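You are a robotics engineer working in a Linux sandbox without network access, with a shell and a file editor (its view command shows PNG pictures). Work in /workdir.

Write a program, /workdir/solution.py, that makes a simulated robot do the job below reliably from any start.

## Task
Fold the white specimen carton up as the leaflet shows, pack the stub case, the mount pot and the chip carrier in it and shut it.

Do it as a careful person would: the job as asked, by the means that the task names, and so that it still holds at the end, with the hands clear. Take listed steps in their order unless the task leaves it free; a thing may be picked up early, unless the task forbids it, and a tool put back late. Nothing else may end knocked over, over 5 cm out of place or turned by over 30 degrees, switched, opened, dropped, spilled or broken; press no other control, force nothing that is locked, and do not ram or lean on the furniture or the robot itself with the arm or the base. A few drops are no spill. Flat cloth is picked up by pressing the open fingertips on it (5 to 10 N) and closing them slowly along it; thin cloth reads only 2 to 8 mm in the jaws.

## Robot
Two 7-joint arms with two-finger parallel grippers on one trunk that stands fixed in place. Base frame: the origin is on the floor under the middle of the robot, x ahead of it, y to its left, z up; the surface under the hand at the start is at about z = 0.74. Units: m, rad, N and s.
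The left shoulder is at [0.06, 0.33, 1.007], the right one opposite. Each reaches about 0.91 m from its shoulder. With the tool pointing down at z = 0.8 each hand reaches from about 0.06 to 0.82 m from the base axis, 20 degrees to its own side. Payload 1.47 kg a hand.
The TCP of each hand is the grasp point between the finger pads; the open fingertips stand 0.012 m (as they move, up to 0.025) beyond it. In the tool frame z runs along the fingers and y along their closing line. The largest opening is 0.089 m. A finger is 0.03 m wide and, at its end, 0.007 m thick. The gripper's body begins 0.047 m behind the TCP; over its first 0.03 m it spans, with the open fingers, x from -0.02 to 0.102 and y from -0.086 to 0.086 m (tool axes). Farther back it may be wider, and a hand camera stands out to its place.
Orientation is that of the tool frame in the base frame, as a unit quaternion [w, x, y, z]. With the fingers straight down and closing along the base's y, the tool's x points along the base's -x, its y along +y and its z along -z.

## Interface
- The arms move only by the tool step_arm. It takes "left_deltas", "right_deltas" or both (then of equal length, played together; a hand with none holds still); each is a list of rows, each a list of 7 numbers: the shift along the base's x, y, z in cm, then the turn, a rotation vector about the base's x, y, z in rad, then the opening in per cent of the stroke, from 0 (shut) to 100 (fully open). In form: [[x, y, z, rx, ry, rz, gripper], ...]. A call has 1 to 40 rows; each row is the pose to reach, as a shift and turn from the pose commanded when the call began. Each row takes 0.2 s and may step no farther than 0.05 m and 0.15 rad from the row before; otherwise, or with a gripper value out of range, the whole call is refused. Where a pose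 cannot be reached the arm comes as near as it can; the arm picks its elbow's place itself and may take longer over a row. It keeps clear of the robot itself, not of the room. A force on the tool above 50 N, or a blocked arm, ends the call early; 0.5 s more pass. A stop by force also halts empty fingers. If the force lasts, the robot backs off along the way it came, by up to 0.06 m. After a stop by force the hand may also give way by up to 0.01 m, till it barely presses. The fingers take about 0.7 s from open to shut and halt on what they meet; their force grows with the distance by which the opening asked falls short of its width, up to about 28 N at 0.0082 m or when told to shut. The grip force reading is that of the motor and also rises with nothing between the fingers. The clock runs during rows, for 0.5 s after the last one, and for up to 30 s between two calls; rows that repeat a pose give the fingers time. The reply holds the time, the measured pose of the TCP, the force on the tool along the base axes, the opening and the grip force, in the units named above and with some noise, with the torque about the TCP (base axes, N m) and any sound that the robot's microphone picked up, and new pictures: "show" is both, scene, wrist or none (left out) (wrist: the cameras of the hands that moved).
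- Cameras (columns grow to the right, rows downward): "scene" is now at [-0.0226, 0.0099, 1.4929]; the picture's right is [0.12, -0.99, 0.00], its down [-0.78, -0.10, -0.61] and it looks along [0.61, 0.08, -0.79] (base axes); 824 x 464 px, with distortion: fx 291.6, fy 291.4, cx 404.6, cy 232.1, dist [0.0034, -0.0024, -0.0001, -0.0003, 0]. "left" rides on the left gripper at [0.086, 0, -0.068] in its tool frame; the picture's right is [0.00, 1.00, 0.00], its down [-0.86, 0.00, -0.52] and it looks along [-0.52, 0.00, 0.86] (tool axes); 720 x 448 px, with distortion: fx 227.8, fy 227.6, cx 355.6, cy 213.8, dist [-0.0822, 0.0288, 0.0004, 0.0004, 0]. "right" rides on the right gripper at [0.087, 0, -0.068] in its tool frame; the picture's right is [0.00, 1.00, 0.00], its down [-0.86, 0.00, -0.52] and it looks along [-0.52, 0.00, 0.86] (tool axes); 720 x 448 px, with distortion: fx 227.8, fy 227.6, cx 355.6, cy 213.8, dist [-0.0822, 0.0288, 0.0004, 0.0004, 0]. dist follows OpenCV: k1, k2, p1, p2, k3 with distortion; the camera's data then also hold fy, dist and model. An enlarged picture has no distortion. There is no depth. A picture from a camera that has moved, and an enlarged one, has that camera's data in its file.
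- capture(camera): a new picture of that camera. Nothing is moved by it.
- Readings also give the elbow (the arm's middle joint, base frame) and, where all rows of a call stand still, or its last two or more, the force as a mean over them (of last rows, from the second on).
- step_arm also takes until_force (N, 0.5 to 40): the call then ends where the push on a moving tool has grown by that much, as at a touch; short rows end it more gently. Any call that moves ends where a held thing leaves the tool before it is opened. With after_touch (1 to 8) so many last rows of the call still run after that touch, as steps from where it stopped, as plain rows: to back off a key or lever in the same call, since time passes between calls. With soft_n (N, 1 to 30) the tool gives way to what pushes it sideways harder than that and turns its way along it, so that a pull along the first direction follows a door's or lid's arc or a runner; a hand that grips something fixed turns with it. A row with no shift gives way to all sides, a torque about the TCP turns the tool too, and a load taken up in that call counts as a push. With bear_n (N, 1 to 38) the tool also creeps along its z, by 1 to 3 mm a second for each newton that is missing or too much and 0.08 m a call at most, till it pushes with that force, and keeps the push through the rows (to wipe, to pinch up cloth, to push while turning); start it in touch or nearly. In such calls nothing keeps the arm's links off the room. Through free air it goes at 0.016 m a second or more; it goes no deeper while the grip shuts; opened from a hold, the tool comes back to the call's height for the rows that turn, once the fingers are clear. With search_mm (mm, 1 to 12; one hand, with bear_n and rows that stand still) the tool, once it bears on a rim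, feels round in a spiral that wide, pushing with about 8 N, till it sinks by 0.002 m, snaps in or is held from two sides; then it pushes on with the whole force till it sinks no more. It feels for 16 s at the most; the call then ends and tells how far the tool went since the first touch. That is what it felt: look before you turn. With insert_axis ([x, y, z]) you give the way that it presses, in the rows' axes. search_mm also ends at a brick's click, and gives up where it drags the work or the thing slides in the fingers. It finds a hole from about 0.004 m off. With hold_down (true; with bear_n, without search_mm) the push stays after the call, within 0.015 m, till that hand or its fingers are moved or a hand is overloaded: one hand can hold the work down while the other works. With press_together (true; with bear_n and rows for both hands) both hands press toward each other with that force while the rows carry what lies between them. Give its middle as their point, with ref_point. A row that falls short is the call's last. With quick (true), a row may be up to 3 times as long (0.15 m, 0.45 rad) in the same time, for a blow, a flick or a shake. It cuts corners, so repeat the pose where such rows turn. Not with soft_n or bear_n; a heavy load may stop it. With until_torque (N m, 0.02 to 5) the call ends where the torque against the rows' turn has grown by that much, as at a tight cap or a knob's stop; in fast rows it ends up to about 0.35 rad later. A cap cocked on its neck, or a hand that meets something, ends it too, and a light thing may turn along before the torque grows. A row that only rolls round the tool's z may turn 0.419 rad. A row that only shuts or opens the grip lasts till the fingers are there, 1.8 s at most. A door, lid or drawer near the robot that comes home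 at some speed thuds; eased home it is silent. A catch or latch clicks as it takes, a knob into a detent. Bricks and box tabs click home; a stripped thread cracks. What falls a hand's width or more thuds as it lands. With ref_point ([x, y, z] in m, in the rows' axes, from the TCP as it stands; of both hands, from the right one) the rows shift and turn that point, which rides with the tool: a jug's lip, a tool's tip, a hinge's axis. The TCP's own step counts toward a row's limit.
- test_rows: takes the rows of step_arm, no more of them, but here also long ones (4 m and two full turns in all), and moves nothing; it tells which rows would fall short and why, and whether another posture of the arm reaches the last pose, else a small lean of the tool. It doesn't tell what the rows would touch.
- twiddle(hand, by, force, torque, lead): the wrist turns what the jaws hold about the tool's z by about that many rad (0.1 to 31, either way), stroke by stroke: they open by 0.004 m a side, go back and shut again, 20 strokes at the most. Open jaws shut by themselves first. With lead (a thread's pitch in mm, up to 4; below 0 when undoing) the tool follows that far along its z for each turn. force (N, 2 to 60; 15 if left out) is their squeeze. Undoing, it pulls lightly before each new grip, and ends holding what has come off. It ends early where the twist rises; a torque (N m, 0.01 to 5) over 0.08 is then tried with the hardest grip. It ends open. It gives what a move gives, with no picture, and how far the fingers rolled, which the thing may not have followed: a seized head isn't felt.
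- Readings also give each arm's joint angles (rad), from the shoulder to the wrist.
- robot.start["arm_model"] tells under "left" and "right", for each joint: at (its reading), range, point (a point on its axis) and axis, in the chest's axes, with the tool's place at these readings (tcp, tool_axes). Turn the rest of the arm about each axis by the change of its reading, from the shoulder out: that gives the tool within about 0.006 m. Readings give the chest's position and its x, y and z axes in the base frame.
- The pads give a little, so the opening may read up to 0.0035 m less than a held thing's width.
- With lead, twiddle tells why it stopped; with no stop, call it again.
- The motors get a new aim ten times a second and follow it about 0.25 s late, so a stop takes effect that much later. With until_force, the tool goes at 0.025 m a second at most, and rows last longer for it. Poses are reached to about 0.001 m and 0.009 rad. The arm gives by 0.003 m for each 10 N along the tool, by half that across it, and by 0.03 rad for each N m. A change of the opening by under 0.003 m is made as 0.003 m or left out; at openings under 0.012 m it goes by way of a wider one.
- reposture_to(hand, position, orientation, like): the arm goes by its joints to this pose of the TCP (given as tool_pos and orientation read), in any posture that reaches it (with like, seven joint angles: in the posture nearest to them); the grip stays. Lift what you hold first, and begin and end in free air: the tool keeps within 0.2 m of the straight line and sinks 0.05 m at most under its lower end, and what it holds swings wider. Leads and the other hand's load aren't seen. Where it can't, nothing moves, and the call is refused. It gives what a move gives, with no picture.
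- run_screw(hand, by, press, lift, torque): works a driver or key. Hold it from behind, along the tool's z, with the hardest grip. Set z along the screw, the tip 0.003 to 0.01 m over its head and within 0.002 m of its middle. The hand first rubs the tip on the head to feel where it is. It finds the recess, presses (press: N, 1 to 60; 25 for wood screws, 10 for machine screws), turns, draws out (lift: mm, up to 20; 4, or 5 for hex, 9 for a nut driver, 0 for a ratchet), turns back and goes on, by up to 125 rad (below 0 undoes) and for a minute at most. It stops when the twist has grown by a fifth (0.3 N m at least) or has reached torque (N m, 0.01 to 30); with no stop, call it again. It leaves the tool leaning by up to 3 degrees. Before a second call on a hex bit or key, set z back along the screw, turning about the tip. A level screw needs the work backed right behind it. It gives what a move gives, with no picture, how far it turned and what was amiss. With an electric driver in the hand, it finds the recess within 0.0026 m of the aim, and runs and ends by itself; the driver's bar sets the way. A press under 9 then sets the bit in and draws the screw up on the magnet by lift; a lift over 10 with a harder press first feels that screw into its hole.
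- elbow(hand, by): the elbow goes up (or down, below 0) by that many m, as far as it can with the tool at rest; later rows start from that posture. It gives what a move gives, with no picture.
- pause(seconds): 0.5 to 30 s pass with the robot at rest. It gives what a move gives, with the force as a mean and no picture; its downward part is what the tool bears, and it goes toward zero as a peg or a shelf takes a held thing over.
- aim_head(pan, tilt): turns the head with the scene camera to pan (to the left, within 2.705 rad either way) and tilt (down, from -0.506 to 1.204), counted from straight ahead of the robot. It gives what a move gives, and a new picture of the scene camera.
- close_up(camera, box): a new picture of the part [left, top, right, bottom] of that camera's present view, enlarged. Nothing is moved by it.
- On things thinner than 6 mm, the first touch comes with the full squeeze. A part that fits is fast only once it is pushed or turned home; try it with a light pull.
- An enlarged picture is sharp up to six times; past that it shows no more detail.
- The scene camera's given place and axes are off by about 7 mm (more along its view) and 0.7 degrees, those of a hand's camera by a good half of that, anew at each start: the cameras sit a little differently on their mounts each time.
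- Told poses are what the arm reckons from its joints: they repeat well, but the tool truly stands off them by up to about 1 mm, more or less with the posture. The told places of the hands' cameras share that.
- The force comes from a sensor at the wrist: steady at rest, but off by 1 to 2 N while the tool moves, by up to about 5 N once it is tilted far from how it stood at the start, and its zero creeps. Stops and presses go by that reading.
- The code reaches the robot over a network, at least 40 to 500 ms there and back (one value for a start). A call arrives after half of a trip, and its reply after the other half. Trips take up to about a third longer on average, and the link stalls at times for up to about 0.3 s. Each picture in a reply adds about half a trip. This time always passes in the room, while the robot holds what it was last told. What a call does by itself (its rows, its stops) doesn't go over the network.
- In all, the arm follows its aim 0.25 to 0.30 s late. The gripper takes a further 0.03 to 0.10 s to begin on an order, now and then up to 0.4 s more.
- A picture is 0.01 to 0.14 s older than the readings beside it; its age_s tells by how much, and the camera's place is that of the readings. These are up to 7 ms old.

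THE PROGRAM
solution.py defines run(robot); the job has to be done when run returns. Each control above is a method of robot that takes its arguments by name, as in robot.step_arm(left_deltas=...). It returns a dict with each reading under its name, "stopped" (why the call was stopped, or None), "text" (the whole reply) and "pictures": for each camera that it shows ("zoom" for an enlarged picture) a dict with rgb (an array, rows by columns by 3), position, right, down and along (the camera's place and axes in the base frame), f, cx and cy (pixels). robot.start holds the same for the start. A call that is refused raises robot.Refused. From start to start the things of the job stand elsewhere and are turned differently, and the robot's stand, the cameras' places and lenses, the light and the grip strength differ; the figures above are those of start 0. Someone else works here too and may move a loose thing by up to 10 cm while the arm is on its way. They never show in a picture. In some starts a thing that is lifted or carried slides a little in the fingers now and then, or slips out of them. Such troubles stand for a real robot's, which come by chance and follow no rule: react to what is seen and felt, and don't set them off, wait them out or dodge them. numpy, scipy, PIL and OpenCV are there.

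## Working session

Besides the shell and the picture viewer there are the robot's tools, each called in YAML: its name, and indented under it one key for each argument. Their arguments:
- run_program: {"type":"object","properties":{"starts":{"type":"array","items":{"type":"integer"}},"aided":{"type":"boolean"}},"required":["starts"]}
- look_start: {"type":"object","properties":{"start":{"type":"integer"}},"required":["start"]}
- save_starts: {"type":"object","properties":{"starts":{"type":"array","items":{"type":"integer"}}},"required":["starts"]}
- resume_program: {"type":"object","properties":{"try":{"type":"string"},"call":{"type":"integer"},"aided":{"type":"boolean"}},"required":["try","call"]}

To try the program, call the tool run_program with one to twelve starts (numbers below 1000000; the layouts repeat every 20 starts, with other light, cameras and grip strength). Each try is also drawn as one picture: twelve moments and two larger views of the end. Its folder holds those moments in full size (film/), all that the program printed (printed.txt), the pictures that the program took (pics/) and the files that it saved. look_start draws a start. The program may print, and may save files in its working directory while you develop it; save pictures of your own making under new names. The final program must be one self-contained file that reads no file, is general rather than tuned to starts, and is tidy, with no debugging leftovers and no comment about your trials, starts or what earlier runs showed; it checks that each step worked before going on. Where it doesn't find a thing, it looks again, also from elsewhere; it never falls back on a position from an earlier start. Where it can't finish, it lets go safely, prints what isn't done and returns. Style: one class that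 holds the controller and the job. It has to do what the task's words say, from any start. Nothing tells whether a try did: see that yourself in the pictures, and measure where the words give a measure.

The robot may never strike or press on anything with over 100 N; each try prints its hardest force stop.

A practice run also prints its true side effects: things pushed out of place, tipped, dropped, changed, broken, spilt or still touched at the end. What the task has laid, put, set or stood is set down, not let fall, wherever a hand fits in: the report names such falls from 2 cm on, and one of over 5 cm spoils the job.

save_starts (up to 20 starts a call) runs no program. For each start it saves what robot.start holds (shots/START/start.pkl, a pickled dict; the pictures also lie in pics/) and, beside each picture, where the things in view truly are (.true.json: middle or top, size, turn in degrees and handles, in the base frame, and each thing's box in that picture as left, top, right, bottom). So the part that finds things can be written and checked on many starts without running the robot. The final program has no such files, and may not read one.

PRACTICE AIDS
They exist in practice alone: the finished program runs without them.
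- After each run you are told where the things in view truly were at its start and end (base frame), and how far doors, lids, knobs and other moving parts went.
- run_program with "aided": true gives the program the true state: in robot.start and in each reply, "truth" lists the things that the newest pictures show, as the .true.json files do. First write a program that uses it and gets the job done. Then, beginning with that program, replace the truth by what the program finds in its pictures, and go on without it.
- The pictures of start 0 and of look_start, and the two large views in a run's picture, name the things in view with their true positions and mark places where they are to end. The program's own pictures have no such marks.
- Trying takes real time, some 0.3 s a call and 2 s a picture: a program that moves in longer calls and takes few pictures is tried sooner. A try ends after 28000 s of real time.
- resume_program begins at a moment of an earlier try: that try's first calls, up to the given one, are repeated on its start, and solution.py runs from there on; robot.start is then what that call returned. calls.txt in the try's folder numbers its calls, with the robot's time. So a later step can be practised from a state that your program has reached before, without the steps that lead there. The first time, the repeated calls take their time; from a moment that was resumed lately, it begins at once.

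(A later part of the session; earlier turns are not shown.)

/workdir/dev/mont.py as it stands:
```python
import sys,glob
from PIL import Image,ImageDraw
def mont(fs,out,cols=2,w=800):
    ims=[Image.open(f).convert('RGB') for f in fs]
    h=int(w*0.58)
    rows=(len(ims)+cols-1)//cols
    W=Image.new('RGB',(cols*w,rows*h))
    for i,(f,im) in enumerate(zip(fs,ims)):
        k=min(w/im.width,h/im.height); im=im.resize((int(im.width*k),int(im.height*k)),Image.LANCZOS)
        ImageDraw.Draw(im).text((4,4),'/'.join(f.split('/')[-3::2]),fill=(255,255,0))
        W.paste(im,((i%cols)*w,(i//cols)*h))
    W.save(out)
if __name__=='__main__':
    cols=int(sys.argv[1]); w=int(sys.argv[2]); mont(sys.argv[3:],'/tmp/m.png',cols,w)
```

resume_program:
  try: "032_start0"
  call: 187
  aided: true

```text
start 0: the program ran to its end; ended at 617 s after 58 calls; force stops 0; side effects: none; picture: runs/039_start0/film.png
truly, at the start (base frame, m): white specimen carton middle [0.503, -0.01, 0.741], turned 0.0 degrees; stub case middle [0.767, 0.145, 0.75], turned -102.0 degrees; white specimen carton inside top [0.503, -0.008, 0.743], turned 0.0 degrees; mount pot middle [0.737, -0.027, 0.75], turned -111.0 degrees; chip carrier middle [0.727, -0.148, 0.749], turned 54.0 degrees; white specimen carton inner wall middle [0.503, -0.17, 0.741], turned to 0.0 degrees (shut 90.0, open 0.0); white specimen carton wall top middle [0.503, -0.143, 0.741], turned to 0.0 degrees (shut 90.0, open 0.0); white specimen carton front wall middle [0.503, -0.116, 0.741], turned to -0.0 degrees (shut 90.0, open 0.0); white specimen carton left front ear middle [0.398, -0.117, 0.741], turned to -0.0 degrees (shut 90.0, open 0.0); white specimen carton right front ear middle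 [0.609, -0.117, 0.741], turned to -0.0 degrees (shut 90.0, open 0.0); white specimen carton left side middle [0.397, -0.01, 0.741], turned to -0.0 degrees (shut 90.0, open 0.0); white specimen carton right side middle [0.609, -0.01, 0.741], turned to -0.0 degrees (shut 90.0, open 0.0); white specimen carton left lid wing middle [0.407, 0.199, 0.741], turned to 0.0 degrees (shut 90.0, open 0.0); white specimen carton lid middle [0.503, 0.196, 0.741], turned to 0.0 degrees (shut 90.0, open 0.0); white specimen carton left back ear middle [0.398, 0.095, 0.741], turned to 0.0 degrees (shut 90.0, open 0.0); white specimen carton lid flap middle [0.503, 0.292, 0.741], turned to -0.0 degrees (shut 90.0, open 0.0)
truly, at the end (base frame, m): white specimen carton middle [0.508, -0.184, 0.741], turned 6.0 degrees; stub case middle [0.767, 0.145, 0.75], turned -102.0 degrees; white specimen carton inside top [0.508, -0.182, 0.743], turned 6.0 degrees; mount pot middle [0.737, -0.027, 0.75], turned -111.0 degrees; chip carrier middle [0.727, -0.148, 0.749], turned 54.0 degrees; white specimen carton wall top middle [0.516, -0.262, 0.79], turned to 90.1 degrees (shut 90.0, open 0.0); white specimen carton left side middle [0.427, -0.192, 0.766], turned to 89.3 degrees (shut 90.0, open 0.0); white specimen carton front wall middle [0.517, -0.265, 0.766], turned to 89.4 degrees (shut 90.0, open 0.0); white specimen carton inner wall middle [0.516, -0.258, 0.766], turned to 89.1 degrees (shut 90.0, open 0.0); white specimen carton left back ear middle [0.445, -0.114, 0.766], turned to 94.9 degrees (shut 90.0, open 0.0); white specimen carton left lid wing middle [0.416, -0.054, 0.855], turned to 88.8 degrees (shut 90.0, open 0.0); white specimen carton right side middle [0.589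, -0.175, 0.766], turned to 89.3 degrees (shut 90.0, open 0.0); white specimen carton back wall middle [0.498, -0.086, 0.759], turned to 46.2 degrees (shut 90.0, open 0.0); white specimen carton lid middle [0.492, -0.031, 0.843], turned to 14.0 degrees (shut 90.0, open 0.0); white specimen carton right back ear middle [0.555, -0.103, 0.766], turned to 95.8 degrees (shut 90.0, open 0.0); white specimen carton lid flap middle [0.489, -0.006, 0.924], turned to 69.2 degrees (shut 90.0, open 0.0)
truly, parts that move: white specimen carton inner wall turns from 90 (shut) to 0 (open) degrees: 0 at the start, 0 to 89.3 on the way, 89.1 at the end; white specimen carton wall top turns from 90 (shut) to 0 (open) degrees: 0 at the start, 0 to 90.1 on the way, 90.1 at the end; white specimen carton front wall turns from 90 (shut) to 0 (open) degrees: -0 at the start, -0 to 90.8 on the way, 89.4 at the end; white specimen carton left front ear turns from 90 (shut) to 0 (open) degrees: -0 at the start, -0 to -0 on the way, -0 at the end; white specimen carton right front ear turns from 90 (shut) to 0 (open) degrees: -0 at the start, -0 to -0 on the way, -0 at the end; white specimen carton left side turns from 90 (shut) to 0 (open) degrees: -0 at the start, -0 to 89.3 on the way, 89.3 at the end; white specimen carton right side turns from 90 (shut) to 0 (open) degrees: -0 at the start, -0 to 89.3 on the way, 89.3 at the end; white specimen carton left lid wing turns from 90 (shut) to 0 (open) degrees: 0 at the start, 0 to 165.8 on the way, 88.8 at the end
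lbe=94.2 rbe=94.9 bw=17.6
rest l t546.5 tip [ -0.6 280.  125.5] F [ 0.1  0.3 -0.1] w 0.0359 BW=15| [-0.  1.  2.] 0.0 0 lid=-0.3 lf=67.5 llw=88.8 rlw=91.9 lbe=94.2 rbe=94.9 bw=15.6
under l t551.6 tip [  0.1 266.8  10.4] F [1.3 1.4 0.2] w 0.0 BW=16| [-0.  1.  2.] 0.0 0 lid=-0.1 lf=75.3 llw=88.8 rlw=91.9 lbe=94.2 rbe=94.9 bw=16.7
74 l t556.1 tip [ -0.4 151.9 152.5] F [1.  1.6 0.1] w 0.0 BW=63| [1. 1. 4.] 0.0 2 lid=10.6 lf=68.9 llw=88.8 rlw=91.9 lbe=94.2 rbe=94.9 bw=58
110 l t559.8 tip [ 1.  84.5 66.3] F [0.1 4.  2.1] w 0.0 BW=90| [1. 1. 2.] 0.0 0 lid=11.3 lf=68.8 llw=88.8 rlw=91.9 lbe=94.2 rbe=94.9 bw=90.7
52 l t562.1 tip [ 2.5 68.2 72.9] F [-1.7 17.2  5.1] w 0.0 BW=96| [ 2. -1.  7.] -1.0 4 lid=32.4 lf=70.4 llw=88.8 rlw=91.9 lbe=114.7 rbe=114.7 bw=91.5
60 l t563.5 tip [ 4.9 63.4 72.4] F [-1.1 23.4  5.4] w 0.0 BW=100| [ 3. -5.  7.] -1.0 4 lid=32.1 lf=71.2 llw=88.8 rlw=91.9 lbe=119 rbe=119.1 bw=91.7
65 l t565.0 tip [ 6.3 57.3 72.1] F [-1.1 29.8  5.7] w 0.0 BW=105| [  5. -11.   6.] -1.0 3 lid=31.4 lf=71.9 llw=88.8 rlw=91.9 lbe=141.9 rbe=141.9 bw=92.2
70 l t566.5 tip [ 7.8 52.1 70.1] F [-2.  38.4  6.6] w 0.0 BW=111| [  6. -16.   5.] -1.0 3 lid=31.3 lf=71 llw=88.8 rlw=91.9 lbe=152.2 rbe=152.2 bw=92.5
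75 l t567.8 tip [ 7.8 48.8 64.6] F [-1.2 41.5  4.9] w 0.0 BW=117| [  6. -22.   2.] -1.0 1 lid=31.9 lf=66.2 llw=88.8 rlw=91.9 lbe=152.8 rbe=152.8 bw=92.5
80 l t569.3 tip [10.2 41.3 63.5] F [-1.9 41.3 11.4] w 0.0 BW=125| [  8. -31.   1.] -2.0 0 lid=29.4 lf=71.8 llw=88.8 rlw=91.9 lbe=152.8 rbe=152.8 bw=92.5
82 l t570.5 tip [10.2 41.3 63.5] F [-3.7 42.6 15.8] w 0.0 BW=125| [  8. -31.   1.] -2.0 0 lid=29.4 lf=72 llw=88.8 rlw=91.9 lbe=152.8 rbe=152.8 bw=92.5
free l t575.4 tip [ 0.7 11.7 58.8] F [ 0.8  0.5 -0.3] w 0.0 BW=166| [  -6. -175.    1.] 6.0 0 lid=14.2 lf=69.2 llw=88.8 rlw=91.9 lbe=94.9 bw=49.6
92 l t578.1 tip [ 0.2 11.8 46.7] F [0.5 0.3 0. ] w 0.0 BW=166| [  -6. -175.    1.] 6.0 0 lid=14.2 lf=69.2 rlw=91.9 lbe=94.9 rbe=95.9 bw=47.9
10N l t580.2 tip [ 0.5 11.8 20.8] F [ 0.5  0.6 -0.2] w 0.0 BW=166| [  -6. -175.    1.] 6.0 0 lid=14.1 llw=88.8 rlw=91.9 lbe=94.9 rbe=95.9 bw=46.6
up l t585.1 tip [-0.6 11.  55.3] F [ 0.3  0.6 -0.2] w 0.0 BW=166| [  -6. -175.    1.] 6.0 0 lid=14.1 lf=69.2 llw=88.8 rlw=91.9 lbe=94.9 bw=49.3
| [  -6. -176.    1.] 6.0 0 llw=88.8 lid=14 lbe=94.9 lf=69.2 bw=46.2 rlw=91.9 ls=89.3 rbe=95.8 rs=89.3 wt=90.1 iw=89.1 fw=89.4
| [  -6. -176.    1.] 6.0 0 llw=88.8 lid=14 lbe=94.9 lf=69.2 bw=46.2 rlw=91.9 ls=89.3 rbe=95.8 rs=89.3 wt=90.1 iw=89.1 fw=89.4
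```

```bash
cd /workdir; ls runs/039_start0/pics; head -14 runs/039_start0/printed.txt; python3 dev/mont.py 2 800 $(ls runs/039_start0/pics/*zoom.png | head -1) $(ls runs/039_start0/pics/*scene.png | tail -1)
```

```text
235_scene.json
235_scene.png
284_scene.json
284_scene.png
285_zoom.json
285_zoom.png
296_zoom.json
296_zoom.png
  hold [-8.  -8.5 27.9] [ 1.3 -1.5 28.6] | [4. 4. 2.] -1.0 0 
  lift lf z0 -0.7 [38.8 -0.7] [11.3  4.8] [22.8 30.2] [10.1  7.1] | [-0. -1.  2.] 0.0 0 lf=51.9
  bend l t494.9 tip [  1.1 273.2  15.4] F [0.4 5.3 0.8] w 0.0 | [-0. -1.  2.] 0.0 0 lf=130.7
  back l t497.4 tip [  0.7 284.2  19.2] F [ 0.8  2.2 -0.1] w 0.0 | [-0. -1.  2.] 0.0 0 lf=104.2
  back l t502.4 tip [  0.5 310.   17.6] F [-0.   0.3  0.1] w 0.0 | [-0. -1.  2.] 0.0 0 lf=70
   rest| [-0. -1.  2.] 0.0 0 lf=68.7
  hold [-10.1  -3.   26.4] [ 0.7  0.1 24.8] | [2. 1. 2.] 0.0 0 
 r t529.5 tip [  0.4 -84.2  49.3] F [ 0.9 -0.3 25. ] w 0.0 
pinch l t533.7 tip [ -0.8 287.4  13.2] F [-1.7  0.9  0.1] w 0.0027 BW=1| [-0. -0.  2.] 0.0 0 lid=0 lf=65.8 llw=88.8 rlw=91.9 lbe=94.2 rbe=94.9 bw=0
[-2.3  0.2  0. ]
60 l t539.1 tip [ -1.  176.  188.7] F [0.3 0.7 1.3] w 0.0031 BW=52| [-0.  1.  4.] 0.0 2 lid=14.1 lf=63.2 llw=88.8 rlw=91.9 lbe=94.2 rbe=94.9 bw=47
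18 l t542.8 tip [ -0.2 274.6  77.1] F [1.  1.1 0. ] w 0.0027 BW=17| [-0.  1.  2.] 0.0 0 lid=0.6 lf=66 llw=88.8 rlw=91.9 lbe=94.2 rbe=94.9 bw=17.6
rest l t546.5 tip [ -0.6 280.  125.5] F [ 0.1  0.3 -0.1] w 0.0359 BW=15| [-0.  1.  2.] 0.0 0 lid=-0.3 lf=67.5 llw=88.8 rlw=91.9 lbe=94.2 rbe=94.9 bw=15.6
under l t551.6 tip [  0.1 266.8  10.4] F [1.3 1.4 0.2] w 0.0 BW=16| [-0.  1.  2.] 0.0 0 lid=-0.1 lf=75.3 llw=88.8 rlw=91.9 lbe=94.2 rbe=94.9 bw=16.7
```

View /tmp/m.png

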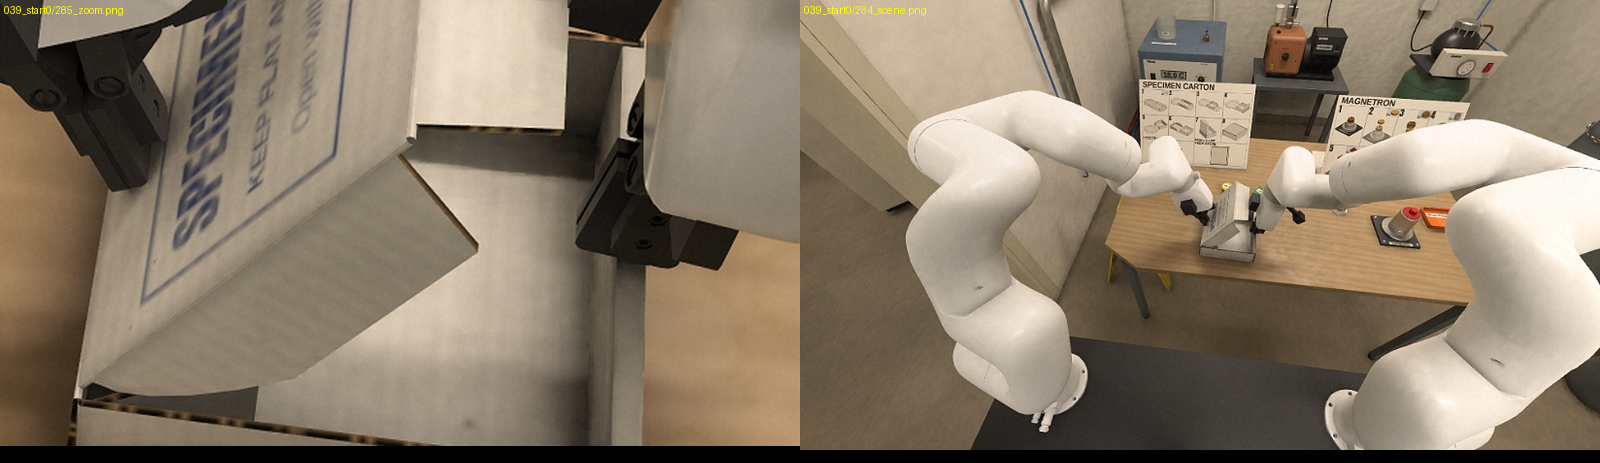

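```bash
cd /workdir; cat dev/lib.py
```

```text
import numpy as np, json, pickle
from scipy.spatial.transform import Rotation as Rot
np.set_printoptions(precision=4, suppress=True, linewidth=200)
TZ=0.740
def unit(v):
    v=np.asarray(v,float); return v/np.linalg.norm(v)
def q2R(q): return Rot.from_quat([q[1],q[2],q[3],q[0]]).as_matrix()
def rv(v): return Rot.from_rotvec(np.asarray(v,float)).as_matrix()
def Rz(a): return rv([0,0,np.radians(a)])
def Rx(a): return rv([np.radians(a),0,0])
def Ry(a): return rv([0,np.radians(a),0])
DOWN=np.diag([-1.,1,-1])
def frame(z,x):
    z=unit(z); x=np.asarray(x,float); x=unit(x-z*(x@z)); return np.column_stack([x,np.cross(z,x),z])
class Kin:
    def __init__(s,m,chest):
        s.at=np.array(m['at']); s.rng=np.array(m['range']); s.pt=np.array(m['point'])+chest
        s.ax=np.array([unit(a) for a in m['axis']]); s.tcp=np.array(m['tcp'])+chest
        s.R0=Rot.from_matrix(np.array(m['tool_axes']).T).as_matrix()
        s.K=[np.array([[0,-a[2],a[1]],[a[2],0,-a[0]],[-a[1],a[0],0]]) for a in s.ax]; s.K2=[k@k for k in s.K]
    def fk(s,q):
        R=np.eye(3); t=np.zeros(3); P=np.zeros((7,3)); A=np.zeros((7,3)); d=q-s.at
        for i in range(7):
            P[i]=R@s.pt[i]+t; A[i]=R@s.ax[i]
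            Ri=np.eye(3)+np.sin(d[i])*s.K[i]+(1-np.cos(d[i]))*s.K2[i]
            t=R@(s.pt[i]-Ri@s.pt[i])+t; R=R@Ri
        p=R@s.tcp+t
        return p,R@s.R0,np.vstack([np.cross(A,p-P).T,A.T]),P
    def ik(s,p,R,q,n=30,ref=None):
        q=np.array(q,float); lo,hi=s.rng.T
        for k in range(n):
            p0,R0,J,P=s.fk(q)
            e=np.r_[p-p0,0.3*Rot.from_matrix(R@R0.T).as_rotvec()]; J=J*np.array([1,1,1,.3,.3,.3])[:,None]
            err=np.linalg.norm(e)
            if err<2e-4 and k>1: break
            Jp=J.T@np.linalg.inv(J@J.T+1e-4*np.eye(6))
            g=np.clip(lo+0.4-q,0,None)-np.clip(q-hi+0.4,0,None)
            if ref is not None: g=g+0.3*(ref-q)
            dq=Jp@e+(np.eye(7)-Jp@J)@g*0.3
            q=np.clip(q+dq*min(1,0.3/(np.abs(dq).max()+1e-9)),lo+0.03,hi-0.03)
        return q,err
    def margin(s,q): return np.minimum(q-s.rng[:,0],s.rng[:,1]-q)
class B:
    def __init__(s,robot):
        s.robot=robot; s.r=robot.start; s.T={}
        s.p={};s.R={};s.g={}
        for h in('left','right'):
            s.sync(h); s.g[h]=min(100,s.r[h+'_grip_width']/0.089*100)
        s.take(s.r)
        s.kin={h:Kin(s.r['arm_model'][h],np.array(s.r['chest position'])) for h in('left','right')}
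    def take(s,r):
        if 'left_tool_pos' in r: s.r=r
        for t in r.get('truth') or []: s.T[t['name'].replace('white specimen carton ','')]=t
        return r
    def sync(s,h):
        s.p[h]=np.array(s.r[h+'_tool_pos']); s.R[h]=q2R(s.r[h+'_orientation'])
    def setc(s):
        c=s.T['white specimen carton']; s.C=np.array([c['centre'][0],c['centre'][1],TZ]); s.CR=Rz(c['yaw'])
    def W(s,p): return s.C+s.CR@np.asarray(p,float)
    def L(s,p): return s.CR.T@(np.asarray(p,float)-s.C)
    def interp(s,h,way,step,rstep):
        out=[];p,R,g=s.p[h],s.R[h],s.g[h]
        for w in way:
            p1=p if w[0] is None else np.asarray(w[0],float); R1=R if w[1] is None else w[1]; g1=g if len(w)<3 or w[2] is None else w[2]
            d=Rot.from_matrix(R1@R.T).as_rotvec()
            n=max(1,int(np.ceil(max(np.linalg.norm(p1-p)/step,np.linalg.norm(d)/rstep)-1e-9)))
            for i in range(1,n+1): out.append((p+(p1-p)*i/n,rv(d*i/n)@R,g+(g1-g)*i/n))
            p,R,g=p1,R1,g1
        return out
    def go(s,left=None,right=None,step=0.04,rstep=0.13,**kw):
        P={h:s.interp(h,w,step,rstep) for h,w in(('left',left),('right',right)) if w}
        n=max(len(v) for v in P.values())
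        for v in P.values(): v+= [v[-1]]*(n-len(v))
        i=0
        while i<n:
            a={}
            for h,v in P.items():
                a[h+'_deltas']=[[*map(float,(p-s.p[h])*100),*map(float,Rot.from_matrix(R@s.R[h].T).as_rotvec()),float(np.clip(g,0,100))] for p,R,g in v[i:i+40]]
            r=s.take(s.robot.step_arm(**a,**kw))
            for x in s.extra(r):
                if 'click' in x or 'thud' in x or 'sound' in x: print('  SOUND',x[:100])
            for h,v in P.items(): s.p[h],s.R[h],s.g[h]=v[i:i+40][-1]
            if r['stopped'] or 'bear_n' in kw or 'soft_n' in kw:
                for h in P: s.sync(h)
                if r['stopped'] and 'left the tool' in r['stopped']:
                    i+=max(0,int(r['stopped'].split('row ')[1].split()[0])-1); print('(cont)',end=''); continue
                if r['stopped']: print('  stopped:',r['stopped'][:75]) if 'changed by as much' not in r['stopped'] else 0; break
            elif 'out of reach' in r['text']: raise RuntimeError('reach '+str(s.extra(r)))
            i+=40
        return r
    def st(s,h,tag=''):
        r=s.r; print(tag,h,'t%.1f'%r['time'],'p',np.round(s.L(r[h+'_tool_pos'])*1000,1),'F',np.round(s.CR.T@np.array(r[h+'_ft_force']),1),'w',r[h+'_grip_width'],r[h+'_finger_force'])
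    def ang(s,tag=''):
        c=s.T['white specimen carton']
        print(tag,'|',c['centre'],c['yaw'],c.get('tilt'),' '.join('%s=%g'%(''.join(w[0] for w in n.split()) if ' ' in n else n,t['now']) for n,t in s.T.items() if 'now' in t))
    def proj(s,pic,P):
        d=np.atleast_2d(P)-np.array(pic['position']); z=d@np.array(pic['along'])
        return np.column_stack([d@np.array(pic['right'])/z*pic['f']+pic['cx'],d@np.array(pic['down'])/z*pic['f']+pic['cy']])
    def zoom(s,P,half=60,cam='scene'):
        pic=s.take(s.robot.capture(camera=cam))['pictures'][cam] if (cam!='scene' or not hasattr(s,'sc')) else s.sc
        if cam=='scene': s.sc=pic
        u,v=s.proj(pic,P)[0]; H,Wd=pic['rgb'].shape[:2]
        hv=half*H/Wd
        u=np.clip(u,half,Wd-half); v=np.clip(v,hv,H-hv)
        return s.take(s.robot.close_up(camera=cam,box=[int(u-half),int(v-hv),int(u+half),int(v+hv)]))
    def tp(s,tip,R,L=0.025):
        """tip (carton frame, mm) and R (carton frame) -> world TCP pose"""
        Rw=s.CR@R; return s.W(np.array(tip)/1000.)-Rw[:,2]*L,Rw
    def tip(s,h,L=0.025):
        return s.L(np.array(s.r[h+'_tool_pos'])+q2R(s.r[h+'_orientation'])[:,2]*L)*1000
    def sh(s,h,tag=''):
        r=s.r; print(tag,h[0],'t%.1f'%r['time'],'tip',np.round(s.tip(h),1),'F',np.round(s.CR.T@np.array(r[h+'_ft_force']),1),'w',r[h+'_grip_width'],end=' ')
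    def a(s,*names):
        c=s.T['white specimen carton']
        A={(''.join(w[0] for w in n.split()) if ' ' in n else n):t['now'] for n,t in s.T.items() if 'now' in t}
        print('|',np.round(s.L(c['centre'])*1000),c['yaw'],c.get('tilt'),' '.join('%s=%g'%(n,A[n]) for n in (names or A) if n in A))
    def extra(s,r):
        return [l for l in r['text'].split('\n') if ':' not in l[:22] and 'joints allow' not in l and 'still pressing' not in l or 'sound' in l or 'hear' in l]
    def q(s,h): return np.array(s.r[h+'_joint angles'])
    def swing(s,h,p,R,g=None):
        """waypoints to (p,R) turning about z whichever way the wrist allows"""
        p0,R0=s.p[h],s.R[h]; best=None
        def split(R):
            z=R[:,2]; ax=np.cross([0,0,-1],z); n=np.linalg.norm(ax)
            tilt=ax/n*np.arctan2(n,-z[2]) if n>1e-9 else np.zeros(3)
            x=rv(-tilt)@R[:,0]; return tilt,np.arctan2(x[1],x[0])
        t0,a0=split(R0); t1,a1=split(R); d=(a1-a0+np.pi)%(2*np.pi)-np.pi
        for dd in (d,d-np.sign(d)*2*np.pi):
            n=int(max(2,np.ceil(max(abs(dd)/0.125,np.linalg.norm(t1-t0)/0.1,np.linalg.norm(p-p0)/0.04,np.hypot(dd,np.linalg.norm(t1-t0))/0.125))))
            way=[];q=s.q(h);bad=0
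            for u in np.arange(1,n+1)/n:
                a=a0+dd*u; Ru=rv(t0+(t1-t0)*u)@frame([0,0,-1],[np.cos(a),np.sin(a),0])
                way.append((p0+(p-p0)*u,Ru,g)); q,e=s.kin[h].ik(way[-1][0],Ru,q,6); bad=max(bad,e)
            sc=100*max(0,bad-0.002)+max(0,0.5-s.kin[h].margin(q)[6])*10+abs(dd)*0.1
            if best is None or sc<best[0]: best=(sc,way)
        return best[1]
```

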